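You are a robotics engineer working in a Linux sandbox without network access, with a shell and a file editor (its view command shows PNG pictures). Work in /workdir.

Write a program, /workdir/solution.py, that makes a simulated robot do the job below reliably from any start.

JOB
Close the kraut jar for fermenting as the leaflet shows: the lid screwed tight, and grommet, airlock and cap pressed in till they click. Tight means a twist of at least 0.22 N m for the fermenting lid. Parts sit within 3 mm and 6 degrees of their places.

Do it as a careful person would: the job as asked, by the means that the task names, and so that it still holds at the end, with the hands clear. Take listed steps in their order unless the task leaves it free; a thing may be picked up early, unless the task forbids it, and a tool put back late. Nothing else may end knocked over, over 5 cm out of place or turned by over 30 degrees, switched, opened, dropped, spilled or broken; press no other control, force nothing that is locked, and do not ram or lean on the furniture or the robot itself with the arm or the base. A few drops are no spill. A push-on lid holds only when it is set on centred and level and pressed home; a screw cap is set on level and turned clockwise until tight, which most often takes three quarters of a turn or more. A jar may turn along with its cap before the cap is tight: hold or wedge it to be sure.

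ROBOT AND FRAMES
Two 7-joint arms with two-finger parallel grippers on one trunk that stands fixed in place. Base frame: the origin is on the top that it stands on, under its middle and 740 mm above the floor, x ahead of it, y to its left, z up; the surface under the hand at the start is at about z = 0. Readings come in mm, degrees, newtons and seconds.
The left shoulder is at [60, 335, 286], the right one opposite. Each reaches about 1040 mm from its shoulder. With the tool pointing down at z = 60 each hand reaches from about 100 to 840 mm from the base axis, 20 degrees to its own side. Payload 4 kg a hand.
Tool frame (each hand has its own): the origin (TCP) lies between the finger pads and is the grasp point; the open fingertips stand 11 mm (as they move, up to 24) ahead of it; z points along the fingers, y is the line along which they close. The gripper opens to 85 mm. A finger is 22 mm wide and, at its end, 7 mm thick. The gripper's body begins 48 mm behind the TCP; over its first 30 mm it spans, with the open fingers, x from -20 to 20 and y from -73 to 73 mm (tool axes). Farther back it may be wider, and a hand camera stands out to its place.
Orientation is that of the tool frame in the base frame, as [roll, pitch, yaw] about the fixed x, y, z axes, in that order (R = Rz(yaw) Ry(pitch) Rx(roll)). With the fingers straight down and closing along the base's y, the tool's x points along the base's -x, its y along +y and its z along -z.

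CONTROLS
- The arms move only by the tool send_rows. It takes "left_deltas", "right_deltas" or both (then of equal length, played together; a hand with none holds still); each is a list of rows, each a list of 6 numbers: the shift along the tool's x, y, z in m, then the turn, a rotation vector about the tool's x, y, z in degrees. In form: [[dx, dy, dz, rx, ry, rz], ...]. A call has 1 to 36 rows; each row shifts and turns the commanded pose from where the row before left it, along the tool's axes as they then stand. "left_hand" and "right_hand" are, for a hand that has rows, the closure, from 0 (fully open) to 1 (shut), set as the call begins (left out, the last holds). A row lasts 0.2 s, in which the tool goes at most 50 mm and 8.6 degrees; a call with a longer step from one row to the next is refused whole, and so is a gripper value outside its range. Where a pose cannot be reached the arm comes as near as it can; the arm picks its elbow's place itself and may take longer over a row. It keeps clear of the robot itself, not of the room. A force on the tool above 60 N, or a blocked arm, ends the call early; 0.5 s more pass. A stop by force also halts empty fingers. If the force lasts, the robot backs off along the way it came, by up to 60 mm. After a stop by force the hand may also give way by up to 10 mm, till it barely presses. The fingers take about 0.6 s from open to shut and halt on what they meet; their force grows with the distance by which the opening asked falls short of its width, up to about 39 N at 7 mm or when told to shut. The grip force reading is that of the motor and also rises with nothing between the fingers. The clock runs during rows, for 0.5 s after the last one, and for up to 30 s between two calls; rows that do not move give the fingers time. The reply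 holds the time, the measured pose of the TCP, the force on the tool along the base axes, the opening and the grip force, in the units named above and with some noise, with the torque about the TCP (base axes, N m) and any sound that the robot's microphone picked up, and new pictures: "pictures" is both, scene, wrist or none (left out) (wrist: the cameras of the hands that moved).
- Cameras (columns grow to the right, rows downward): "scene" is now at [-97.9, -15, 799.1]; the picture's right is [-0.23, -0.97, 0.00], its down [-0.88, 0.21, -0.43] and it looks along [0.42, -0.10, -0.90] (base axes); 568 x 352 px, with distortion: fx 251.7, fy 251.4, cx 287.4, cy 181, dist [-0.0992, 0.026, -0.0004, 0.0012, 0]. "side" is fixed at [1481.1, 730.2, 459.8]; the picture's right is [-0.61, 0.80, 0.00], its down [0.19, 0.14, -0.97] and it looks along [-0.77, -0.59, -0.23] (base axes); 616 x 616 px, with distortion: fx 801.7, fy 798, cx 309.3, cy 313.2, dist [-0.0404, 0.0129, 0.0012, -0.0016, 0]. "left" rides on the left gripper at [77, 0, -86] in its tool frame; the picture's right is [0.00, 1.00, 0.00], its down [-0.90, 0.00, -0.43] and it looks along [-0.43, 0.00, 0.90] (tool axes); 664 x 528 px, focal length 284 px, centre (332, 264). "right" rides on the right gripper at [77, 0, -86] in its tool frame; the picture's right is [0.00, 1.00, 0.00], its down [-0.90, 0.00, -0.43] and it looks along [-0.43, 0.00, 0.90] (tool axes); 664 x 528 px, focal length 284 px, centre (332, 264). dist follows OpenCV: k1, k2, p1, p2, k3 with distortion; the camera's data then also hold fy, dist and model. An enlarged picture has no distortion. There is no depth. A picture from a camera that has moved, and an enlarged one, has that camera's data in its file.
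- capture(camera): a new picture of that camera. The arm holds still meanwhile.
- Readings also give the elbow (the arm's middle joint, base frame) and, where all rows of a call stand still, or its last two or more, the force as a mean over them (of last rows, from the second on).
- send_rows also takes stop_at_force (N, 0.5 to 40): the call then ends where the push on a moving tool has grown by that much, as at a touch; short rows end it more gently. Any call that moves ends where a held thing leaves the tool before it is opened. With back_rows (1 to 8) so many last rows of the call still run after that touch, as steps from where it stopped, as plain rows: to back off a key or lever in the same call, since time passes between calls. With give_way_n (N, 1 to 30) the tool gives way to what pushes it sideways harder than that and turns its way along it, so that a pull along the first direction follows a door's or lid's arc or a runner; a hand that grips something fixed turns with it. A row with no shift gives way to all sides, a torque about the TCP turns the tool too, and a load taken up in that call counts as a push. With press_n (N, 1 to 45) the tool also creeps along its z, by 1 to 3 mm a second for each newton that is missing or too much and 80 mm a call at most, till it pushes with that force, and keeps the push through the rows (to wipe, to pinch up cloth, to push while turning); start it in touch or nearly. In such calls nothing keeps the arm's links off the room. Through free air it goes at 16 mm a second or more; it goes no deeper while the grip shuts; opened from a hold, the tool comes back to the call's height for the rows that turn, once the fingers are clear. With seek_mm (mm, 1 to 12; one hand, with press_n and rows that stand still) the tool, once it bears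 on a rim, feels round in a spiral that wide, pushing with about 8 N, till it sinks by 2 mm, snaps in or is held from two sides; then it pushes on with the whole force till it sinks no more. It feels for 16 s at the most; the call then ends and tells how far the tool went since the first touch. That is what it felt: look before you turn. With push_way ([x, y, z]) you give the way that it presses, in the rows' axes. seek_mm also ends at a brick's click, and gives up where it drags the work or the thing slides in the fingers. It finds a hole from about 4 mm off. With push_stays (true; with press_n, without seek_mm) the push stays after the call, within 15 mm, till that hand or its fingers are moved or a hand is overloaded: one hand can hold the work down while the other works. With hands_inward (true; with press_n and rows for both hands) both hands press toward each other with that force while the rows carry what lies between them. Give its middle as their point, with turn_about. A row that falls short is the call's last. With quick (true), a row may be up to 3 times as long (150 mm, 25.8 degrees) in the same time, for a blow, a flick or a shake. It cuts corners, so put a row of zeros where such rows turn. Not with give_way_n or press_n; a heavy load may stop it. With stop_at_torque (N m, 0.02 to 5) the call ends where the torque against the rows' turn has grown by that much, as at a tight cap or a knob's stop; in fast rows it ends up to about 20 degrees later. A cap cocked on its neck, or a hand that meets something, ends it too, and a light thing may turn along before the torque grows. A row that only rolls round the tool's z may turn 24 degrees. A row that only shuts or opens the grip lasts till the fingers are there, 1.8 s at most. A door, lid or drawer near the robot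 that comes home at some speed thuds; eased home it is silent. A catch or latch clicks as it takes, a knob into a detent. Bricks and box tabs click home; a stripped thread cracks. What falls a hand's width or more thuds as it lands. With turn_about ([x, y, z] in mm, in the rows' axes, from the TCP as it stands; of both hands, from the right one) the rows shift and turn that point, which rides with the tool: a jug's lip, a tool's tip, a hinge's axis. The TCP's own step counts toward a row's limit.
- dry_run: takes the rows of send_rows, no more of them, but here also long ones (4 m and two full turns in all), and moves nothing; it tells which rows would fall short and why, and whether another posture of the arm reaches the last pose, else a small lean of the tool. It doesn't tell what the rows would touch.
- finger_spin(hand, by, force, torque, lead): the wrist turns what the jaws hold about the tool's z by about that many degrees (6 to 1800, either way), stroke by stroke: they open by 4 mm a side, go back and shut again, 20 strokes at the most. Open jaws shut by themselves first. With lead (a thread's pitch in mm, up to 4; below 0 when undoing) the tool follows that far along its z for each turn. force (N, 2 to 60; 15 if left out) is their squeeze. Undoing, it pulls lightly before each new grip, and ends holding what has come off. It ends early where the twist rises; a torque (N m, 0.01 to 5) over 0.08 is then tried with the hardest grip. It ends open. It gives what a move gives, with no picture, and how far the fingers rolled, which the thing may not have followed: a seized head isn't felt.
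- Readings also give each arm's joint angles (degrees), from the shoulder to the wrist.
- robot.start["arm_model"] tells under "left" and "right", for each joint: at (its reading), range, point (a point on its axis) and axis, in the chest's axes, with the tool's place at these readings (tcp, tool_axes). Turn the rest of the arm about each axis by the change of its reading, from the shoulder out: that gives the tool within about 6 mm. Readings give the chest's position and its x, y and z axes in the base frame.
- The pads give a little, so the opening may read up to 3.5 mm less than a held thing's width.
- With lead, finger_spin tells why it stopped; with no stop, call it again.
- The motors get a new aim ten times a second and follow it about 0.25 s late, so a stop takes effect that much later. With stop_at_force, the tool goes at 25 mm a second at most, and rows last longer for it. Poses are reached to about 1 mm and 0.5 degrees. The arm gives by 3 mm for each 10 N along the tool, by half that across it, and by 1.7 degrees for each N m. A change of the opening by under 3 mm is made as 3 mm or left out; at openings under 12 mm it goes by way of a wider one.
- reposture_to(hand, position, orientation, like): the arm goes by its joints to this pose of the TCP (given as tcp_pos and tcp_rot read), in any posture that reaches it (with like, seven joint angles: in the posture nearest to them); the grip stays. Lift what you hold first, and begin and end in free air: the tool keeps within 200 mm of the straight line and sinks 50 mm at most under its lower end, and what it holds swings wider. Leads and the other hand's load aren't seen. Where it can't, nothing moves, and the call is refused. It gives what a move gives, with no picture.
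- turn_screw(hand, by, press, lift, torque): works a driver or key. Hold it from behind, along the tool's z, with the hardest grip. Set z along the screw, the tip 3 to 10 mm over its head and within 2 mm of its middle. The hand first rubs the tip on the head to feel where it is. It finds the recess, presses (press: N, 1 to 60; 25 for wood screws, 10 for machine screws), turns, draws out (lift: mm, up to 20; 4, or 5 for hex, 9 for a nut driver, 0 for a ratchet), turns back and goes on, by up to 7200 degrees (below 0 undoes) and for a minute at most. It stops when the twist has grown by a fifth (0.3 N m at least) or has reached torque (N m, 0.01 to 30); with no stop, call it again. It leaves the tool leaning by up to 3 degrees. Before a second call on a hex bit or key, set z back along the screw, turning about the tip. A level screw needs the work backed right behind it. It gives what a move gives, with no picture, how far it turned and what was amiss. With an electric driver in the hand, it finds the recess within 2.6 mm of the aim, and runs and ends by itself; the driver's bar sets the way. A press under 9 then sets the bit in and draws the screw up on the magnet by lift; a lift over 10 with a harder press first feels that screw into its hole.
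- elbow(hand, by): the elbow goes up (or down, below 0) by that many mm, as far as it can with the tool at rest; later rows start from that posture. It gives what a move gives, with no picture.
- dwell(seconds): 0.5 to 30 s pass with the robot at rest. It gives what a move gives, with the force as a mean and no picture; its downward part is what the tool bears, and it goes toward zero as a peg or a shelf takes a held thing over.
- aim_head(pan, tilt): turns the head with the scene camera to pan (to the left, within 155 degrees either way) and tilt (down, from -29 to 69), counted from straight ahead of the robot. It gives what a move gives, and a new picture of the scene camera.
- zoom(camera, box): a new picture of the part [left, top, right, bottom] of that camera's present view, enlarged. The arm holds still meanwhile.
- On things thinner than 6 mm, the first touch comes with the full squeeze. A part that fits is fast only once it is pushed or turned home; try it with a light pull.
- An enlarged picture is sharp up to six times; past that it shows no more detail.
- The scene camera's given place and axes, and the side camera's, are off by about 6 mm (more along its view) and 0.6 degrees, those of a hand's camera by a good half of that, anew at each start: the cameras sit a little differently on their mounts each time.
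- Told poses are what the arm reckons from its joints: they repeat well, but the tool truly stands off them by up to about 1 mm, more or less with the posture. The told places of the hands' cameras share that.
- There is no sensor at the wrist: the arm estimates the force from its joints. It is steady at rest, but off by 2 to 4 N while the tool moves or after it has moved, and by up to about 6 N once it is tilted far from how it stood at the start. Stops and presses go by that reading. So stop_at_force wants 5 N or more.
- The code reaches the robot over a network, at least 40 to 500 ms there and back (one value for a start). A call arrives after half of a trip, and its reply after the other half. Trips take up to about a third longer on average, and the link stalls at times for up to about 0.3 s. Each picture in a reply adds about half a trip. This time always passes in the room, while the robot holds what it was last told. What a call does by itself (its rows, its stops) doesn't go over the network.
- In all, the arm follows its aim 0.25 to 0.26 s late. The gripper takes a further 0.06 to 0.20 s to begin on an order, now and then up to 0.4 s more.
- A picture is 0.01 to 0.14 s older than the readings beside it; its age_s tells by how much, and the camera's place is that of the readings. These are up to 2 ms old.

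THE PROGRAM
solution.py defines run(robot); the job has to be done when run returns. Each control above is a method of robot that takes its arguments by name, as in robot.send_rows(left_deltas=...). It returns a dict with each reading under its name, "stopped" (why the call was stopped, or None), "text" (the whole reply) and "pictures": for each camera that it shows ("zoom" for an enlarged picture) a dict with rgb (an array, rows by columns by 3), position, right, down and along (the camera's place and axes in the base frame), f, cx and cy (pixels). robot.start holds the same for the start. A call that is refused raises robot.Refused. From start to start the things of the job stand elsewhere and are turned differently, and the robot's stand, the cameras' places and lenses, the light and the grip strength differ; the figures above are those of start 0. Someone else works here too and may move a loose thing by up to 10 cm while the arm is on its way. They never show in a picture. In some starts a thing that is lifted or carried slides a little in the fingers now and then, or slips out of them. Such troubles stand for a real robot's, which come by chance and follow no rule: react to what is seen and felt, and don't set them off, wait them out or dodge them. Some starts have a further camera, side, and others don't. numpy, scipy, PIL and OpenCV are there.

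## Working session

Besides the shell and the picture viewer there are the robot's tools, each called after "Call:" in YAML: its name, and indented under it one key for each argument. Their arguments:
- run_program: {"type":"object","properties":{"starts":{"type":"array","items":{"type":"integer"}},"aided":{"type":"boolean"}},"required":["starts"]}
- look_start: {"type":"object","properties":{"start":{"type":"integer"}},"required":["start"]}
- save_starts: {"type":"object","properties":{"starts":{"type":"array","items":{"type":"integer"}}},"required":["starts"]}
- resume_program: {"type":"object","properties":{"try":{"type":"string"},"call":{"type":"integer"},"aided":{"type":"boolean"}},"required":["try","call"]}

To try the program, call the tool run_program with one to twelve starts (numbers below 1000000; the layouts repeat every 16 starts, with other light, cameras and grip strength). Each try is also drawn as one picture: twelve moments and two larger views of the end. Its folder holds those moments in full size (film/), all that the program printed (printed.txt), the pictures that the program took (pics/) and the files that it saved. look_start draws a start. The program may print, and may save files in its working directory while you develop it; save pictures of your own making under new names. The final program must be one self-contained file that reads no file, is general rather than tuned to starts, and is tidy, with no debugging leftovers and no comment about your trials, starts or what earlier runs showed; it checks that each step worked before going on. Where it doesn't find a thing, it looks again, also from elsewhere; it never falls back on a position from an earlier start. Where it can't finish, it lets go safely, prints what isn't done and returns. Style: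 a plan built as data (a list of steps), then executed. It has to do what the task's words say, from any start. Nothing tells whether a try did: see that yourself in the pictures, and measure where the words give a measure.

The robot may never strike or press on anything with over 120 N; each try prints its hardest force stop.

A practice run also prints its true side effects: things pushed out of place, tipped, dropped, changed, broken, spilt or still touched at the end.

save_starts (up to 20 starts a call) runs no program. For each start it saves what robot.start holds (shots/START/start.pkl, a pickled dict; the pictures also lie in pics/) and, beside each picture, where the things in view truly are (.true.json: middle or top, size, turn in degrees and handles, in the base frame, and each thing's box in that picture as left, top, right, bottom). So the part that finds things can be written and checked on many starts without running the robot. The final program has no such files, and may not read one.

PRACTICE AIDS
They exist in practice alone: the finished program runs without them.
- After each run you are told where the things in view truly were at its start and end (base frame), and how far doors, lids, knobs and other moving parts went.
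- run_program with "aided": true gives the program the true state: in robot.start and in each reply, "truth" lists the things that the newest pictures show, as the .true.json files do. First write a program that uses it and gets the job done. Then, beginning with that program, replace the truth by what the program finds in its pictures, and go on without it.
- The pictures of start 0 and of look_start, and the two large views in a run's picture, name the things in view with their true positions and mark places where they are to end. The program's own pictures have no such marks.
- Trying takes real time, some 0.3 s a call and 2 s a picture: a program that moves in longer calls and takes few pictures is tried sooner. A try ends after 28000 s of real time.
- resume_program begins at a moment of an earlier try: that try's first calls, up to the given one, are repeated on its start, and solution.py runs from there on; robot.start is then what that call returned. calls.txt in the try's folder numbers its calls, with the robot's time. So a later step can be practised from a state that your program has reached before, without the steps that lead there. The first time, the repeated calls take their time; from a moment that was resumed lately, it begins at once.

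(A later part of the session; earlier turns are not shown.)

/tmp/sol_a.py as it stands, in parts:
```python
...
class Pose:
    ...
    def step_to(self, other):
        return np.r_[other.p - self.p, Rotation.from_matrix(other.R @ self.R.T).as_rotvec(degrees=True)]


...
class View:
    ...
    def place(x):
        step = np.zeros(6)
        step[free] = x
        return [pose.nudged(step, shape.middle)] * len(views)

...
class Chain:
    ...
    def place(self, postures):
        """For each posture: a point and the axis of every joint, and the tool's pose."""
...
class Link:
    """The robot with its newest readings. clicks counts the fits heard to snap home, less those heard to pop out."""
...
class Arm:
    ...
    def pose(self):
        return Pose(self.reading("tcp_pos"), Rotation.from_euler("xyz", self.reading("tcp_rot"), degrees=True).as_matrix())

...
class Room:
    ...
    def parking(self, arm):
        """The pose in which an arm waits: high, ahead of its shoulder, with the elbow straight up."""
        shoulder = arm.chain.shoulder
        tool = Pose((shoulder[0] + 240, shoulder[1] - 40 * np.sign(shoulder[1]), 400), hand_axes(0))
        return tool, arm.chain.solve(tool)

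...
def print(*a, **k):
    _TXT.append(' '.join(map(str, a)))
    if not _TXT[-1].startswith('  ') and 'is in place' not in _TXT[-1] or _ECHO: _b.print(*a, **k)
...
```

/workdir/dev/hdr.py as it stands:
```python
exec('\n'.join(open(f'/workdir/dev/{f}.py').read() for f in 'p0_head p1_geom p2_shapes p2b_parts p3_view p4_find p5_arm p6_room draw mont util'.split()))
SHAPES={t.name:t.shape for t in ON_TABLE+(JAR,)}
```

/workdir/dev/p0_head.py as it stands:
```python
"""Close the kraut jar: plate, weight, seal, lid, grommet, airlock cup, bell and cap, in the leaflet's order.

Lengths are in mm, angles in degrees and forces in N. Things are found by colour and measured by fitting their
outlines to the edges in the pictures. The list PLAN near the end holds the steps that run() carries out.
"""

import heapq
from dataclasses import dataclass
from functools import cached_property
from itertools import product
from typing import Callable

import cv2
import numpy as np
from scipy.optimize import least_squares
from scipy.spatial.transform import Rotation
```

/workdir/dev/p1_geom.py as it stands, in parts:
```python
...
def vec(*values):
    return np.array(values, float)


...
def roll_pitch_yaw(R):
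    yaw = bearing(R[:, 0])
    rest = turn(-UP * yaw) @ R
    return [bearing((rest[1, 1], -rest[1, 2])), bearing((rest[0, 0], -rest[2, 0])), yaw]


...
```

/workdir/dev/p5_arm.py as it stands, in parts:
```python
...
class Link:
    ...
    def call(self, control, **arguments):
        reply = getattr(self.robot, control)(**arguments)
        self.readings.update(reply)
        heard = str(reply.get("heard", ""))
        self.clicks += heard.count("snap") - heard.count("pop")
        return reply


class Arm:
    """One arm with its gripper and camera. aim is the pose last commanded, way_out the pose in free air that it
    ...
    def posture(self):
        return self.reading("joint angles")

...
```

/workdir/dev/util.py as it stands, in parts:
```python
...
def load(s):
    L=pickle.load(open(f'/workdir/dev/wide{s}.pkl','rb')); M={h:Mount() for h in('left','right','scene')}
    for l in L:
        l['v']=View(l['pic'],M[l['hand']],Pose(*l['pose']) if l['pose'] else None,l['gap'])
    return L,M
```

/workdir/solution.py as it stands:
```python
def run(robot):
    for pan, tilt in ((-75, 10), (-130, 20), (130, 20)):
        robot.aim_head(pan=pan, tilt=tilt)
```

View /tmp/a.png

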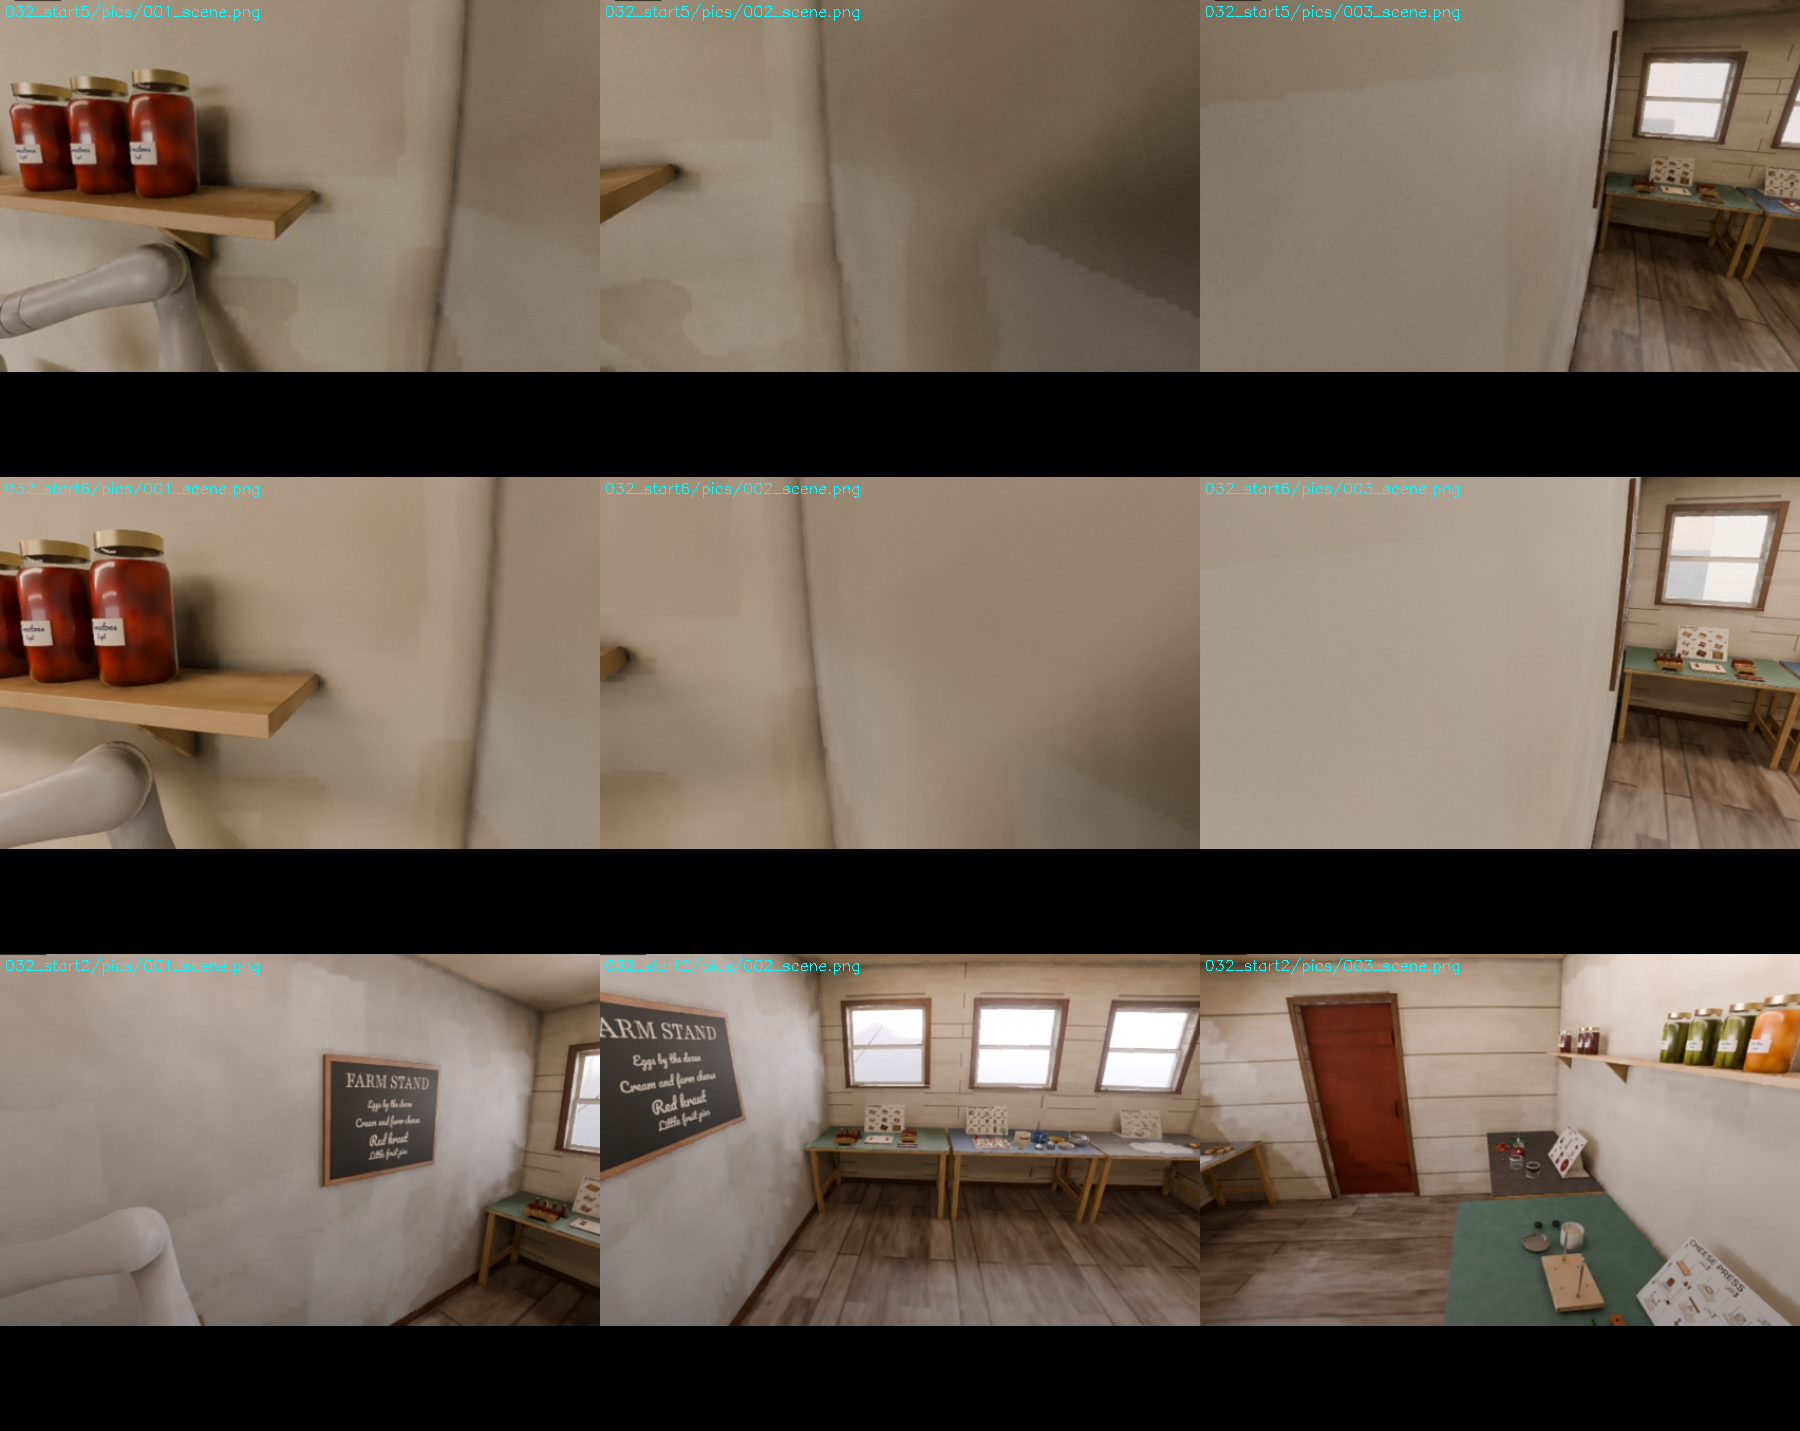

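```bash
cd /workdir; cat > /tmp/s.py <<'E'
exec(open('/workdir/dev/hdr.py').read())
ims=[]
V={}
for s in (5,6):
    j=json.load(open(f'/workdir/runs/032_start{s}/pics/001_scene.json'))
    print({k:v for k,v in j.items()})
    im=cv2.imread(f'/workdir/runs/032_start{s}/pics/001_scene.png')
    ims.append(cv2.resize(im[120:330,60:360],None,fx=3,fy=3,interpolation=cv2.INTER_CUBIC))
cv2.imwrite('/tmp/a.png',np.hstack(ims))
E
python /tmp/s.py
```

```text
{'position': [-134.4, -95.3, 882.8], 'right': [-0.9659, -0.2588, 0.0], 'down': [-0.0447, 0.167, -0.9849], 'along': [0.2549, -0.9514, -0.1729], 'f': 248.6, 'cx': 287.4, 'cy': 181.0, 'fy': 248.4, 'dist': [-0.0992, 0.026, -0.0004, 0.0012, 0], 'model': 'radial', 'age_s': 0.074}
{'position': [-134.3, -95.4, 882.8], 'right': [-0.9655, -0.2602, 0.0], 'down': [-0.045, 0.1671, -0.9849], 'along': [0.2563, -0.951, -0.1731], 'f': 293.9, 'cx': 287.4, 'cy': 181.0, 'fy': 293.6, 'dist': [-0.0992, 0.026, -0.0004, 0.0012, 0], 'model': 'radial', 'age_s': 0.045}
```

View /tmp/a.png

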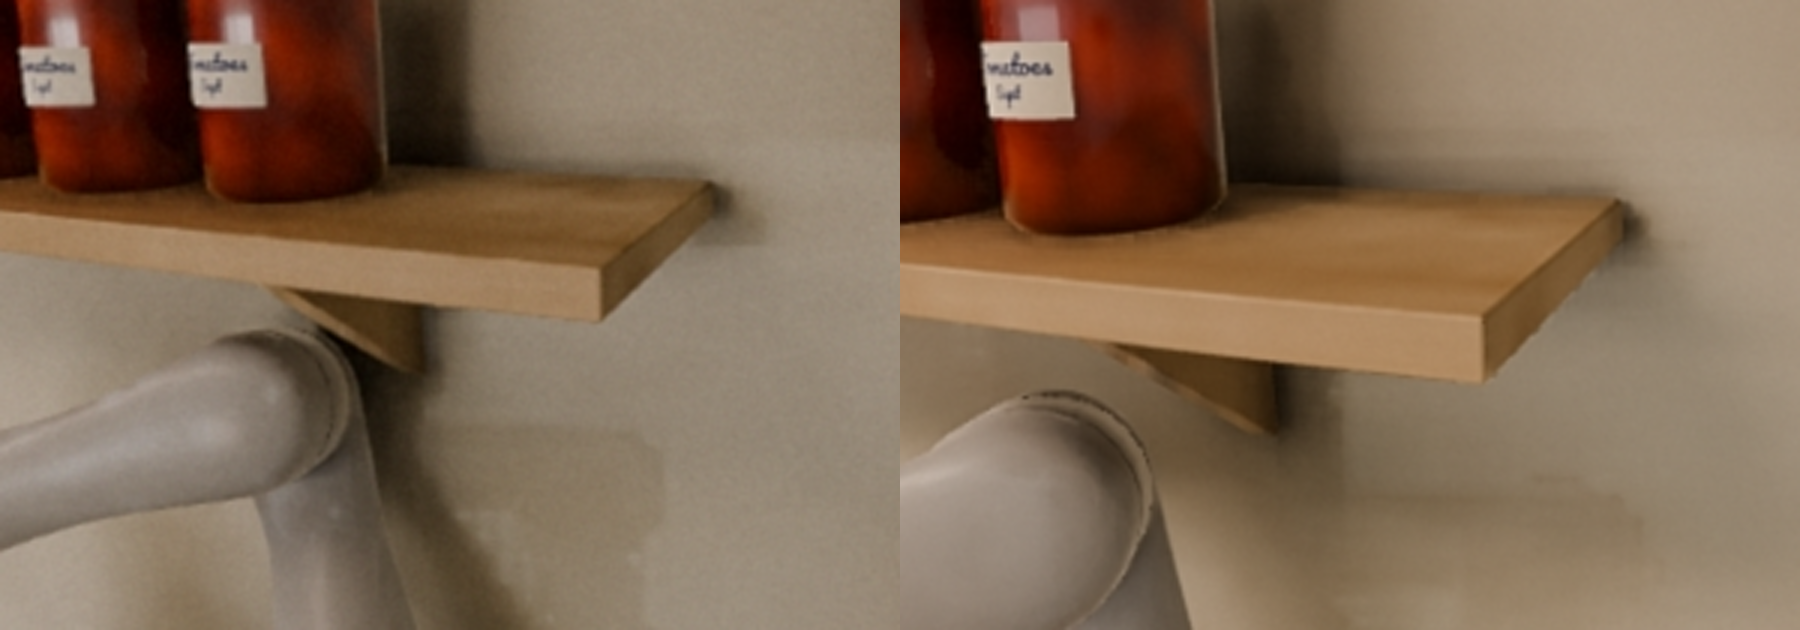

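```bash
cd /workdir; cat > /tmp/s.py <<'E'
exec(open('/workdir/dev/hdr.py').read())
for s,wall,pts in ((5,-465,[(712,182),(601,268),(601,322),(422,373),(272,288)]),(6,-460,[(1620-900,200),(1483-900,316),(1483-900,381),(1275-900,434),(1112-900,346)])):
    j=json.load(open(f'/workdir/runs/032_start{s}/pics/001_scene.json'))
    K=np.array([[j['f'],0,j['cx']],[0,j['fy'],j['cy']],[0,0,1]])
    px=np.array(pts)/3+[60,120]
    n=cv2.undistortPoints(px[:,None].astype(float),K,np.array(j['dist']))[:,0]
    rays=np.c_[n,np.ones(len(n))]@np.array([j['right'],j['down'],j['along']]); o=np.array(j['position'])
    hit=lambda i,ax,v: o+rays[i]*(v-o[ax])/rays[i][ax]
    b=hit(0,1,wall); f=hit(1,2,b[2]); fb=hit(2,1,f[1]); br=hit(3,1,wall); bt=hit(4,0,br[0])
    print(s,'back',b,'front',f,'front bottom',fb,'bracket foot',br,'hyp',bt)
E
python /tmp/s.py
```

```text
5 back [ -51.25 -465.    816.86] front [ -52.36 -304.05  816.86] front bottom [ -51.94 -304.05  799.1 ] bracket foot [ 131.67 -465.    688.37] hyp [ 131.67 -355.31  777.27]
6 back [ -52.92 -460.    809.76] front [ -53.06 -298.45  809.76] front bottom [ -52.6  -298.45  791.8 ] bracket foot [ 130.04 -460.    675.73] hyp [ 130.04 -358.17  760.29]
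```

```bash
cd /workdir
python - <<'E'
import pickle,glob,numpy as np
np.set_printoptions(precision=0,suppress=True,linewidth=200)
for f in sorted(glob.glob('/workdir/runs/*/rec.pkl')):
    L=pickle.load(open(f,'rb')); cur=L[0][2]; seen=set(); n_ok=0
    for i,(n,k,r) in enumerate(L):
        if n=='reposture_to':
            h=k['hand']; q0=np.array(cur[h+'_joint angles']); q=np.array(k['like'])
            key=tuple((np.r_[q0,q]/8).round())
            if isinstance(r,str):
                if key not in seen and len(seen)<5: print(f.split('/')[-2],i,h,'REF',q0,q,np.array(k['position']),r[:60])
                seen.add(key)
            else:
                got=np.array(r[h+'_joint angles'])
                if q[5]<8 or q0[5]<8 or np.abs(got-q).max()>12: print(f.split('/')[-2],i,h,'ok ',q0,q,got)
        if isinstance(r,dict): cur=dict(cur,**r)
E
```

```text
016_start0 235 left ok  [27. 36. -1. 94.  1. 50. 20.] [ 22.  37.  -1. 102.  30.   4.   6.] [ 22.  37.  -1. 102.  27.   4.   9.]
016_start0 236 left ok  [ 22.  37.  -1. 102.  27.   4.   9.] [ 16.  38.  -1. 110.  59. -43.  -8.] [ 15.  38.  -3. 110.  59. -42.  -8.]
016_start0 237 left ok  [ 15.  38.  -3. 110.  59. -42.  -8.] [ 11.  39.  -0. 118.  88. -89. -23.] [  9.  39.  -3. 118.  89. -87. -23.]
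016_start0 238 left ok  [  9.  39.  -3. 118.  89. -87. -23.] [ 11.  48.   0. 118.  88. -90. -14.] [  8.  48.  -3. 118.  89. -88. -13.]
016_start0 255 left ok  [  7.  48.  -5. 118.  90. -87. -13.] [  7.  39.  -5. 118.  89. -87. -22.] [  7.  39.  -6. 118.  89. -86. -22.]
016_start0 256 left ok  [  7.  39.  -6. 118.  89. -86. -22.] [ 21.  36.  -4. 103.  60. -31. -21.] [ 20.  36.  -6. 103.  60. -31. -20.]
016_start0 257 left ok  [ 20.  36.  -6. 103.  60. -31. -20.] [ 35.  32.  -2.  88.  30.  23. -20.] [ 35.  32.  -3.  88.  31.  24. -21.]
016_start2 212 right ok  [ 24.  42.  -2.  82. -30.  11.  31.] [ 53.  33.  -0. 101. -69. -44.  35.] [ 54.  33.   0. 101. -69. -44.  35.]
016_start2 213 right ok  [ 54.  33.   0. 101. -69. -44.  35.] [  82.   25.   -0.  120. -103.  -99.   35.] [  82.   24.   -0.  120. -103.  -99.   35.]
016_start2 214 right ok  [  82.   24.   -0.  120. -103.  -99.   35.] [  82.   47.    0.  124. -106.  -92.    9.] [  82.   47.    0.  124. -105.  -92.    9.]
016_start2 229 right ok  [  82.   47.    1.  124. -106.  -92.   10.] [ 72.  37.   1. 108. -95. -93.  36.] [ 72.  37.   0. 108. -95. -93.  36.]
016_start2 230 right ok  [ 72.  37.   0. 108. -95. -93.  36.] [ 60.  28.   0. 104. -71. -48.  30.] [ 60.  28.  -1. 104. -72. -48.  31.]
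016_start2 231 right ok  [ 60.  28.  -1. 104. -72. -48.  31.] [ 49.  19.   0.  99. -48.  -2.  23.] [ 49.  19.   1.  99. -52.  -2.  28.]
016_start2 232 right ok  [ 49.  19.   1.  99. -52.  -2.  28.] [ 37.  10.   0.  95. -24.  43.  17.] [ 37.  10.   1.  95. -24.  43.  17.]
029_start3 235 right ok  [  5.  17.  -1. 113.   1.  50.  25.] [  3.  27.  -1. 115.  38.   1.  12.] [  4.  28.   0. 115.  33.   1.  17.]
029_start3 236 right ok  [  4.  28.   0. 115.  33.   1.  17.] [  1.  38.  -0. 116.  74. -47.  -0.] [ -0.  38.  -2. 116.  75. -46.  -0.]
029_start3 237 right ok  [ -0.  38.  -2. 116.  75. -46.  -0.] [ -1.  48.  -0. 118. 111. -95. -13.] [ -3.  48.  -2. 118. 112. -94. -14.]
029_start3 248 right ok  [ -4.  48.  -4. 118. 112. -93. -14.] [ -4.  39.  -4. 118. 111. -96. -22.] [ -4.  39.  -5. 118. 111. -96. -22.]
029_start3 249 right ok  [ -4.  39.  -5. 118. 111. -96. -22.] [ 13.  31.  -3. 110.  74. -40. -21.] [ 12.  31.  -4. 110.  74. -40. -20.]
029_start3 250 right ok  [ 12.  31.  -4. 110.  74. -40. -20.] [ 30.  23.  -2. 102.  37.  15. -19.] [ 30.  23.  -2. 103.  37.  15. -19.]
029_start4 256 right REF [ 46.  18.   5. 110. -35.  13. -96.] [ 62.  29.   2. 113. -66. -41. -37.] [518. 106. 273.] it found no way there; nothing moved
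029_start4 258 right REF [  48.    4.    7.  116.  -18.   20. -112.] [ 64.  26.   3. 116. -59. -36. -49.] [493. 119. 280.] it found no way there; nothing moved
029_start4 261 right REF [  46.  -11.    4.  117.  -10.   33. -121.] [ 57.   9.   3. 117. -40.  -9. -76.] [427. 131. 370.] it found no way there; nothing moved
029_start4 264 right REF [  46.  -11.    4.  117.  -10.   33. -121.] [ 57.   2.   3. 116. -39. -10. -68.] [426. 123. 456.] it found no way there; nothing moved
029_start5 1 right ok  [-25.  24. -49.  90.  18.  75. 154.] [  9. -10.  -0.  98.  -0.  92.  -9.] [-18.  18. -39.  92.  15.  79. 114.]
029_start5 2 right ok  [-18.  18. -39.  92.  15.  79. 114.] [  9. -10.  -0.  98.  -0.  92.  -9.] [-16.  17. -36.  92.  14.  80. 102.]
029_start6 144 right ok  [22. 64. -0. 34.  2. 67. -7.] [31. 42. -0. 67.  0. 56. -0.] [23. 61. -0. 38.  2. 66. -7.]
029_start6 165 right ok  [23. 59.  1. 46. -3. 61.  9.] [39. 20. -0. 99. -2. 46.  7.] [28. 44. -1. 65. -2. 55.  8.]
029_start6 291 left REF [ 48.  22.  -1. 118. -68.  33. -69.] [ 59.  24.  -1. 112. -94. -14.  -4.] [ 423. -150.  230.] it found no way there; nothing moved
029_start6 292 left REF [ 48.  22.  -1. 118. -68.  33. -69.] [ 62.  17.  -1. 115. -97. -18.  -3.] [ 402. -135.  273.] it found no way there; nothing moved
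029_start6 294 left REF [ 42.   7.  -1. 125. -58.  40. -78.] [ 57.  16.  -1. 115. -89. -10.  -9.] [ 421. -132.  284.] it found no way there; nothing moved
029_start6 295 left REF [ 42.   7.  -1. 125. -58.  40. -78.] [ 60.   9.  -1. 118. -91. -14.  -8.] [ 399. -115.  324.] it found no way there; nothing moved
029_start9 145 right ok  [50. 44.  0. 85.  4. 21. -8.] [ 75.  31.  -0. 116.   1.   3.  -0.] [ 75.  31.  -0. 115.   3.   4.  -2.]
029_start9 152 right ok  [ 75.  31.  -0. 116.   3.   3.  -2.] [ 75.  31.  -0. 103.   0.  31.  -0.] [ 74.  31.  -2. 103.   2.  31.  -2.]
029_start9 296 right ok  [ 66.  28.   1. 110.  -1.  42. -70.] [ 71.  35.   1. 111. -32.  -3. -41.] [ 71.  35.   2. 111. -24.  -2. -49.]
029_start9 297 right ok  [ 71.  35.   2. 111. -24.  -2. -49.] [ 75.  42.   0. 113. -64. -47. -12.] [ 76.  42.   0. 113. -64. -47. -12.]
029_start9 298 right ok  [ 76.  42.   0. 113. -64. -47. -12.] [ 80.  49.  -0. 114. -95. -92.  17.] [ 81.  49.   1. 114. -95. -91.  17.]
029_start9 336 right ok  [ 81.  49.   2. 114. -95. -91.  17.] [ 81.  40.   1. 114. -95. -92.  26.] [ 81.  40.   2. 114. -95. -91.  26.]
029_start9 337 right ok  [ 81.  40.   2. 114. -95. -91.  26.] [ 63.  28.   1. 110. -71. -46.  17.] [ 63.  28.   0. 110. -72. -46.  18.]
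029_start9 338 right ok  [ 63.  28.   0. 110. -72. -46.  18.] [ 45.  15.   1. 106. -48.   0.   8.] [ 46.  15.   1. 106. -49.   0.  10.]
029_start9 339 right ok  [ 46.  15.   1. 106. -49.   0.  10.] [ 27.   3.   0. 102. -24.  46.  -1.] [ 30.   3.   3. 102. -24.  46.  -1.]
```

```bash
cd /workdir; cat > /tmp/q.py <<'E'
exec(open('/workdir/dev/hdr.py').read())
np.set_printoptions(precision=0)
for run,ids in (('029_start4',(255,256,257,258,260,261,264,265)),('029_start6',range(289,298)),('029_start9',(296,297,298)),('016_start2',(212,213))):
    L=pickle.load(open(f'/workdir/runs/{run}/rec.pkl','rb'))
    class F: start=L[0][2]
    link=Link(F); arms={h:Arm(link,h) for h in('right','left')}
    for i,(n,k,r) in enumerate(L):
        if i in ids and n=='reposture_to':
            a=arms[k['hand']]; o=arms['left' if a.side=='right' else 'right']
            qs=np.linspace(a.posture,k['like'],8); J,_,T=a.chain.place(qs); Jo,_,To=o.chain.place([o.posture])
            pts=lambda J,t: np.vstack([np.linspace(J[1],J[3],8),np.linspace(J[3],J[5],8),np.linspace(J[5],t.p,8)])
            d=[np.linalg.norm(pts(j,t)[:,None]-pts(Jo[0],To[0])[None],axis=2).min() for j,t in zip(J,T)]
            pole=np.linspace([0,0,100],[-90,0,780],20)
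            dp=[np.linalg.norm(pts(j,t)[:,None]-pole[None],axis=2).min() for j,t in zip(J,T)]
            print(run,i,'REF' if isinstance(r,str) else 'ok ','other',o.pose.p,'dist',np.array(d)[[0,4,7]],'pole',round(min(dp)),'tool',T[0].p,T[4].p,T[-1].p,'x',T[-1].R[:,0]*100,'z',T[-1].z*100,'rot',round(np.linalg.norm(T[0].step_to(T[-1])[3:])))
        if isinstance(r,dict): link.readings.update(r)
E
python /tmp/q.py
```

```text
029_start4 255 ok  other [300. 290. 400.] dist [483. 352. 289.] pole 327 tool [ 375. -187.  266.] [434.  -4. 250.] [469.  89. 260.] x [ 20. -85. -48.] z [ 42.  52. -75.] rot 64
029_start4 256 REF other [300. 290. 400.] dist [289. 257. 249.] pole 269 tool [469.  89. 261.] [507. 130. 271.] [518. 106. 273.] x [ 41. -88.  23.] z [ 86.  29. -43.] rot 53
029_start4 257 ok  other [300. 290. 400.] dist [289. 286. 291.] pole 327 tool [469.  89. 261.] [436.  60. 298.] [412.  33. 321.] x [ 20. -85. -48.] z [ 42.  52. -75.] rot 0
029_start4 258 REF other [300. 290. 400.] dist [292. 241. 245.] pole 264 tool [412.  32. 321.] [462. 126. 310.] [493. 119. 280.] x [ 47. -88.  10.] z [ 81.  39. -44.] rot 47
029_start4 260 ok  other [300. 290. 400.] dist [292. 300. 319.] pole 333 tool [412.  32. 321.] [380.   4. 358.] [356. -23. 381.] x [ 20. -86. -48.] z [ 42.  52. -75.] rot 0
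029_start4 261 REF other [300. 290. 400.] dist [319. 222. 205.] pole 293 tool [357. -24. 381.] [392.  87. 383.] [427. 131. 370.] x [ 57. -76. -32.] z [ 59.  65. -48.] rot 30
029_start4 264 REF other [300. 290. 400.] dist [319. 225. 209.] pole 294 tool [357. -24. 381.] [392.  84. 429.] [426. 123. 456.] x [ 66. -72. -23.] z [ 64.  69. -34.] rot 41
029_start4 265 REF other [300. 290. 400.] dist [319. 226. 211.] pole 297 tool [357. -24. 381.] [395.  86. 466.] [428. 122. 525.] x [ 71. -69. -13.] z [ 66.  72. -22.] rot 51
029_start6 290 ok  other [ 300. -290.  400.] dist [383. 312. 253.] pole 222 tool [218. -41.  97.] [234. -99. 150.] [ 256. -134.  197.] x [ 16.  75. -64.] z [-14. -62. -77.] rot 0
029_start6 291 REF other [ 300. -290.  400.] dist [252. 218. 222.] pole 277 tool [ 256. -135.  197.] [ 365. -168.  213.] [ 423. -150.  230.] x [69. 72.  6.] z [ 54. -46. -70.] rot 62
029_start6 292 REF other [ 300. -290.  400.] dist [252. 206. 215.] pole 260 tool [ 256. -135.  197.] [ 355. -164.  238.] [ 402. -135.  273.] x [69. 72.  8.] z [ 58. -47. -66.] rot 64
029_start6 293 ok  other [ 300. -290.  400.] dist [252. 263. 280.] pole 251 tool [ 256. -135.  197.] [239. -95. 235.] [224. -62. 257.] x [ 17.  75. -64.] z [-14. -63. -77.] rot 0
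029_start6 294 REF other [ 300. -290.  400.] dist [280. 207. 224.] pole 251 tool [224. -62. 257.] [ 350. -131.  277.] [ 421. -132.  284.] x [70. 71.  1.] z [ 55. -53. -64.] rot 62
029_start6 295 REF other [ 300. -290.  400.] dist [280. 196. 215.] pole 251 tool [224. -62. 257.] [ 339. -126.  300.] [ 399. -115.  324.] x [69. 72.  3.] z [ 59. -54. -60.] rot 65
029_start6 296 ok  other [ 300. -290.  400.] dist [280. 321. 296.] pole 215 tool [224. -62. 257.] [203. -19. 203.] [242.  21. 180.] x [71. 70. -2.] z [ -9.   5. -99.] rot 52
029_start6 297 ok  other [ 300. -290.  400.] dist [295. 225. 185.] pole 230 tool [243.  21. 180.] [348.  30. 202.] [427. -18. 263.] x [57. 29. 76.] z [ 68.  35. -65.] rot 55
029_start9 296 ok  other [300. 290. 400.] dist [261. 237. 220.] pole 225 tool [234.  38. 115.] [235. 167. 106.] [272. 227. 119.] x [ 97. -12.  20.] z [ 23.  54. -81.] rot 36
029_start9 297 ok  other [300. 290. 400.] dist [220. 209. 224.] pole 197 tool [273. 228. 119.] [349. 247. 148.] [409. 196. 169.] x [ 61. -38.  70.] z [ 79.  40. -47.] rot 39
029_start9 298 ok  other [300. 290. 400.] dist [223. 258. 271.] pole 164 tool [409. 195. 169.] [445.  86. 213.] [427.  -6. 262.] x [ -0.  -0. 100.] z [ 97. -26.   0.] rot 55
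016_start2 212 ok  other [300. 290. 400.] dist [459. 320. 255.] pole 297 tool [737.  30. 212.] [683. 114. 286.] [617.  93. 319.] x [ 34. -12.  93.] z [ 93.  18. -32.] rot 36
016_start2 213 ok  other [300. 290. 400.] dist [254. 258. 321.] pole 151 tool [617.  93. 319.] [498.  -3. 361.] [ 392. -101.  412.] x [  0.   0. 100.] z [ 91. -41.  -0.] rot 39
```

```bash
cd /workdir; cat dev/p0_head.py dev/p1_geom.py dev/p2_shapes.py dev/p2b_parts.py dev/p3_view.py dev/p4_find.py dev/p5_arm.py > /tmp/lib.py; python - <<'E'
import pickle
L=pickle.load(open('/workdir/runs/029_start4/rec.pkl','rb'))
open('/workdir/solution.py','w').write(open('/tmp/lib.py').read()+'\nMODEL=%r\n'%L[0][2]['arm_model']+'''
def run(robot):
    np.set_printoptions(precision=0,suppress=True)
    link=Link(robot); link.readings.setdefault('arm_model',MODEL); arm=Arm(link,'right'); left=Arm(link,'left')
    q0=arm.posture; goal=vec(62,29,2,113,-66,-41,-37)
    def go(q,like=True,a=arm):
        t=a.chain.place([q])[2][0]
        try:
            k=dict(like=list(map(float,q))) if like else {}
            r=link.call('reposture_to',hand=a.side,position=t.p.tolist(),orientation=roll_pitch_yaw(t.R),**k)
            print('ok ',q,a.posture,t.p,t.R[2]*100,r['t']); return True
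        except robot.Refused as e:
            print('REF',q,t.p,t.R[2]*100,e); return False
    go(goal)
    for f in (0.2,0.4,0.6,0.8,1.0): go(q0+(goal-q0)*f)
    go(q0)
    for d in (vec(-25,0,0,0,0,0,0),vec(0,0,0,0,0,0,60),vec(0,0,0,0,0,0,-60),vec(0,0,0,0,0,60,0),vec(0,0,0,-15,0,0,0)):
        if go(goal+d): go(q0)
    ql=left.posture.copy(); ql[0]-=25; go(ql,a=left)
    go(goal)
''')
E
grep -n "255\|256" runs/029_start4/calls.txt | head -3 | cut -c1-200
```

```text
255:255 562.8 s reposture_to
256:256 564.5 s reposture_to
```

Call:
resume_program:
  try: "029_start4"
  call: 255
  aided: true

```text
start 4: the program ran to its end; ended at 609 s after 19 calls; force stops 0; side effects: none; picture: runs/033_start4/film.png
truly, at the start (base frame, mm): stemmed press plate middle [537.0, 110.0, 20.0], turned -8.0 degrees; stoneware weight middle [622.0, 31.0, 13.0], turned 27.0 degrees; lip seal middle [630.0, -179.0, 6.0], turned -48.0 degrees; airlock bell middle [426.0, 138.0, 16.0], turned 64.0 degrees; fermenting lid middle [802.0, -106.0, 19.0], turned 118.0 degrees; rubber grommet middle [320.0, -18.0, 10.0], turned 119.0 degrees; airlock cup middle [384.0, -180.0, 19.0], turned -20.0 degrees; airlock cap middle [151.0, -4.0, 7.0], turned 41.0 degrees; fermenting jar leaflet middle [660.0, -374.0, 133.0], turned -179.0 degrees; square kraut jar middle [438.0, -60.0, 68.0], turned 180.0 degrees; airlock block middle [278.0, -110.0, 12.0], turned 180.0 degrees
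truly, at the end (base frame, mm): stemmed press plate middle [444.0, -63.0, 105.0], turned -23.0 degrees; stoneware weight middle [444.0, -62.0, 102.0], turned 5.0 degrees; lip seal middle [438.0, -60.0, 132.0], turned -20.0 degrees; airlock bell middle [387.0, 110.0, 16.0], turned 66.0 degrees; fermenting lid middle [438.0, -60.0, 141.0], turned -53.0 degrees; rubber grommet middle [438.0, -60.0, 160.0], turned 101.0 degrees; airlock cup middle [295.0, 215.0, 19.0], turned 104.0 degrees; airlock cap middle [151.0, -4.0, 7.0], turned 41.0 degrees; square kraut jar middle [438.0, -60.0, 68.0], turned -179.0 degrees; airlock block middle [278.0, -110.0, 12.0], turned 180.0 degrees
REF [ 62.  29.   2. 113. -66. -41. -37.] [521. 105. 276.] [ 24. -88. -42.] it found no way there; nothing moved
ok  [ 49.  21.   4. 110. -39.   2. -87.] [ 48.  20.   2. 110. -30.   2. -95.] [484. 116. 267.] [-42. -61. -67.] 564.7
ok  [ 52.  23.   3. 111. -46.  -9. -74.] [ 52.  23.   2. 111. -46.  -9. -74.] [498. 131. 272.] [-32. -73. -60.] 566.6
ok  [ 56.  25.   3. 112. -52. -19. -62.] [ 56.  25.   3. 112. -53. -20. -62.] [510. 133. 275.] [-16. -83. -54.] 568.0
ok  [ 59.  27.   2. 112. -59. -30. -49.] [ 59.  27.   2. 112. -59. -30. -49.] [518. 124. 276.] [  3. -88. -48.] 569.4
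ok  [ 62.  29.   2. 113. -66. -41. -37.] [ 62.  29.   2. 113. -66. -41. -37.] [521. 105. 276.] [ 24. -88. -42.] 570.7
REF [ 46.  18.   4. 110. -32.  13. -99.] [469.  89. 260.] [-48. -46. -75.] it found no way there; nothing moved
ok  [ 37.  29.   2. 113. -66. -41. -37.] [ 37.  29.   2. 113. -66. -41. -37.] [ 662. -131.  276.] [ 24. -88. -42.] 572.8
REF [ 46.  18.   4. 110. -32.  13. -99.] [469.  89. 260.] [-48. -46. -75.] it found no way there; nothing moved
ok  [ 62.  29.   2. 113. -66. -41.  23.] [ 61.  29.   1. 113. -66. -41.  23.] [521. 105. 276.] [ 88. -23. -42.] 576.7
REF [ 46.  18.   4. 110. -32.  13. -99.] [469.  89. 260.] [-48. -46. -75.] it found no way there; nothing moved
ok  [ 62.  29.   2. 113. -66. -41. -97.] [  64.   28.    5.  102. -102.  -35.   33.] [521. 105. 276.] [-64. -64. -42.] 580.3
ok  [ 46.  18.   4. 110. -32.  13. -99.] [ 46.  18.   4. 110. -32.  13. -99.] [469.  89. 260.] [-48. -46. -75.] 587.7
ok  [ 62.  29.   2. 113. -66.  19. -37.] [ 61.  29.   1. 113. -65.  19. -38.] [252. 189. 149.] [-34. -44. -83.] 591.5
ok  [ 46.  18.   4. 110. -32.  13. -99.] [ 46.  18.   4. 110. -34.  12. -98.] [469.  89. 260.] [-48. -46. -75.] 595.4
ok  [ 62.  29.   2.  98. -66. -41. -37.] [ 62.  29.   2.  98. -66. -41. -37.] [562. 180. 393.] [  9. -97. -23.] 599.2
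ok  [ 46.  18.   4. 110. -32.  13. -99.] [ 46.  18.   4. 110. -33.  13. -98.] [469.  89. 260.] [-48. -46. -75.] 603.0
ok  [-14. -10.   1.  98.   0.  91.  -9.] [-13. -10.   2.  98.   0.  91. -10.] [294. 395. 400.] [   0.    0. -100.] 604.9
ok  [ 62.  29.   2. 113. -66. -41. -37.] [ 62.  29.   2. 113. -65. -41. -38.] [521. 105. 276.] [ 24. -88. -42.] 608.8
```

```bash
cd /workdir; python - <<'E'
s=open('solution.py').read()
i=s.index("    go(goal)\n    for f in")
s=s[:i]+'''    go(goal)
    ql0=left.posture.copy()
    for d in (vec(-25,0,0,0,0,0,0),vec(0,-12,0,20,0,-8,0),vec(0,0,0,0,0,0,90)):
        go(ql0+d,a=left)
        if go(goal): go(q0)
        print('gap',arm.gap)
    go(ql0,a=left)
    for f in (0.75,0.5,0.33):
        if go(q0+(goal-q0)*f): go(q0)
    print('gap',arm.gap)
'''
open('solution.py','w').write(s)
E
```

```text
(no output)
```

Call:
resume_program:
  try: "029_start4"
  call: 255
  aided: true

```text
start 4: the program ran to its end; ended at 595 s after 14 calls; force stops 0; side effects: kraut lock is still touched; picture: runs/034_start4/film.png
truly, at the start (base frame, mm): stemmed press plate middle [537.0, 110.0, 20.0], turned -8.0 degrees; stoneware weight middle [622.0, 31.0, 13.0], turned 27.0 degrees; lip seal middle [630.0, -179.0, 6.0], turned -48.0 degrees; airlock bell middle [426.0, 138.0, 16.0], turned 64.0 degrees; fermenting lid middle [802.0, -106.0, 19.0], turned 118.0 degrees; rubber grommet middle [320.0, -18.0, 10.0], turned 119.0 degrees; airlock cup middle [384.0, -180.0, 19.0], turned -20.0 degrees; airlock cap middle [151.0, -4.0, 7.0], turned 41.0 degrees; fermenting jar leaflet middle [660.0, -374.0, 133.0], turned -179.0 degrees; square kraut jar middle [438.0, -60.0, 68.0], turned 180.0 degrees; airlock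 block middle [278.0, -110.0, 12.0], turned 180.0 degrees
truly, at the end (base frame, mm): stemmed press plate middle [444.0, -63.0, 105.0], turned -23.0 degrees; stoneware weight middle [444.0, -62.0, 102.0], turned 5.0 degrees; airlock bell middle [426.0, 138.0, 16.0], turned 64.0 degrees; fermenting lid middle [438.0, -60.0, 141.0], turned -53.0 degrees; rubber grommet middle [438.0, -60.0, 160.0], turned 101.0 degrees; airlock cup middle [472.0, 105.0, 258.0], turned -128.0 degrees; airlock cap middle [151.0, -4.0, 7.0], turned 41.0 degrees; square kraut jar middle [438.0, -60.0, 68.0], turned -179.0 degrees; airlock block middle [278.0, -110.0, 12.0], turned 180.0 degrees
REF [ 62.  29.   2. 113. -66. -41. -37.] [521. 105. 276.] [ 24. -88. -42.] it found no way there; nothing moved
ok  [-14. -10.   1.  98.   0.  91.  -9.] [-14. -10.   2.  98.   0.  91. -10.] [294. 395. 400.] [   0.    0. -100.] 565.3
REF [ 62.  29.   2. 113. -66. -41. -37.] [521. 105. 276.] [ 24. -88. -42.] it found no way there; nothing moved
gap 38.3
ok  [ 10. -22.   1. 118.   0.  83.  -9.] [ 11. -22.   1. 118.   0.  83. -10.] [215. 304. 332.] [   0.    0. -100.] 567.2
REF [ 62.  29.   2. 113. -66. -41. -37.] [521. 105. 276.] [ 24. -88. -42.] it found no way there; nothing moved
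gap 38.3
ok  [ 10. -10.   1.  98.   0.  91.  81.] [ 13. -10.   3.  98.   1.  91.  80.] [300. 290. 400.] [   0.   -0. -100.] 572.6
REF [ 62.  29.   2. 113. -66. -41. -37.] [521. 105. 276.] [ 24. -88. -42.] it found no way there; nothing moved
gap 38.3
ok  [ 10. -10.   1.  98.   0.  91.  -9.] [  9. -10.  -0.  98.   0.  92.  -9.] [300. 290. 400.] [   0.    0. -100.] 577.9
ok  [ 58.  26.   3. 112. -58. -28. -52.] [ 58.  26.   2. 112. -57. -28. -53.] [517. 127. 276.] [ -2. -87. -49.] 582.3
ok  [ 46.  18.   4. 110. -32.  13. -99.] [ 47.  18.   6. 110. -34.  13. -97.] [469.  88. 260.] [-48. -46. -75.] 586.8
ok  [ 54.  24.   3. 111. -49. -14. -68.] [ 53.  24.   2. 111. -49. -15. -67.] [505. 133. 273.] [-24. -79. -57.] 589.1
ok  [ 46.  18.   4. 110. -32.  13. -99.] [ 46.  18.   4. 110. -32.  13. -98.] [469.  88. 260.] [-48. -46. -75.] 591.5
ok  [ 51.  22.   3. 111. -43.  -5. -78.] [ 51.  22.   3. 111. -45.  -5. -77.] [494. 127. 270.] [-36. -69. -63.] 593.3
ok  [ 46.  18.   4. 110. -32.  13. -99.] [ 47.  18.   5. 109. -32.  13. -99.] [469.  88. 260.] [-48. -46. -75.] 595.1
gap 38.3
```

```bash
cd /workdir
python - <<'E'
import pickle,glob,numpy as np
np.set_printoptions(precision=0,suppress=True,linewidth=200)
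rows=[]
for f in sorted(glob.glob('/workdir/runs/*/rec.pkl')):
    L=pickle.load(open(f,'rb')); cur=L[0][2]; prev=None
    for i,(n,k,r) in enumerate(L):
        if n=='reposture_to' and isinstance(r,dict) and prev=='reposture_to':
            h=k['hand']; q0=np.array(cur[h+'_joint angles']); got=np.array(r[h+'_joint angles'])
            d=np.abs(got-q0); rows.append((f.split('/')[-2],i,r['t']-cur['t'],d,cur[h+'_grip_force']>3,np.linalg.norm(np.array(r[h+'_tcp_pos'])-cur[h+'_tcp_pos'])))
        if isinstance(r,dict): cur=dict(cur,**r)
        prev=n
T=np.array([r[2] for r in rows]); D=np.array([r[3].max() for r in rows])
p=np.polyfit(D,T,1); res=T-np.polyval(p,D); print(p*100,len(T),np.percentile(res,[5,50,95])*10)
for r,e in sorted(zip(rows,res),key=lambda x:-x[1])[:12]: print(r[0],r[1],'%.1f'%r[2],r[3],r[4],round(r[5]),'%.1f'%e)
E
```

```text
[ 5. 84.] 262 [-3. -0.  3.]
029_start10 267 7.9 [ 9. 35.  3. 12. 51. 34. 91.] True 178 2.4
029_start5 2 2.5 [ 2.  1.  3.  0.  1.  2. 12.] False 12 1.0
029_start6 296 4.5 [15. 13.  2. 16. 55. 17. 22.] True 114 0.9
029_start6 293 2.5 [ 5. 15.  0.  7. 11.  7. 10.] True 100 0.9
029_start9 297 4.0 [ 4.  7.  1.  1. 40. 45. 37.] True 149 0.9
029_start3 282 2.3 [ 3. 12.  3.  6.  0.  6.  0.] True 99 0.9
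029_start3 158 3.0 [26. 13.  1.  9.  4.  6. 20.] True 255 0.8
016_start2 212 4.3 [30.  9.  2. 19. 39. 55.  4.] True 172 0.7
029_start4 255 4.6 [16. 10.  2.  4. 34. 53. 62.] True 291 0.6
029_start3 236 3.8 [ 4. 10.  2.  1. 42. 47. 17.] True 200 0.6
029_start3 147 2.8 [30.  9.  7.  4.  3. 19.  8.] False 199 0.5
016_start1 222 3.4 [ 8. 13.  1.  4. 32. 13. 43.] True 122 0.4
```

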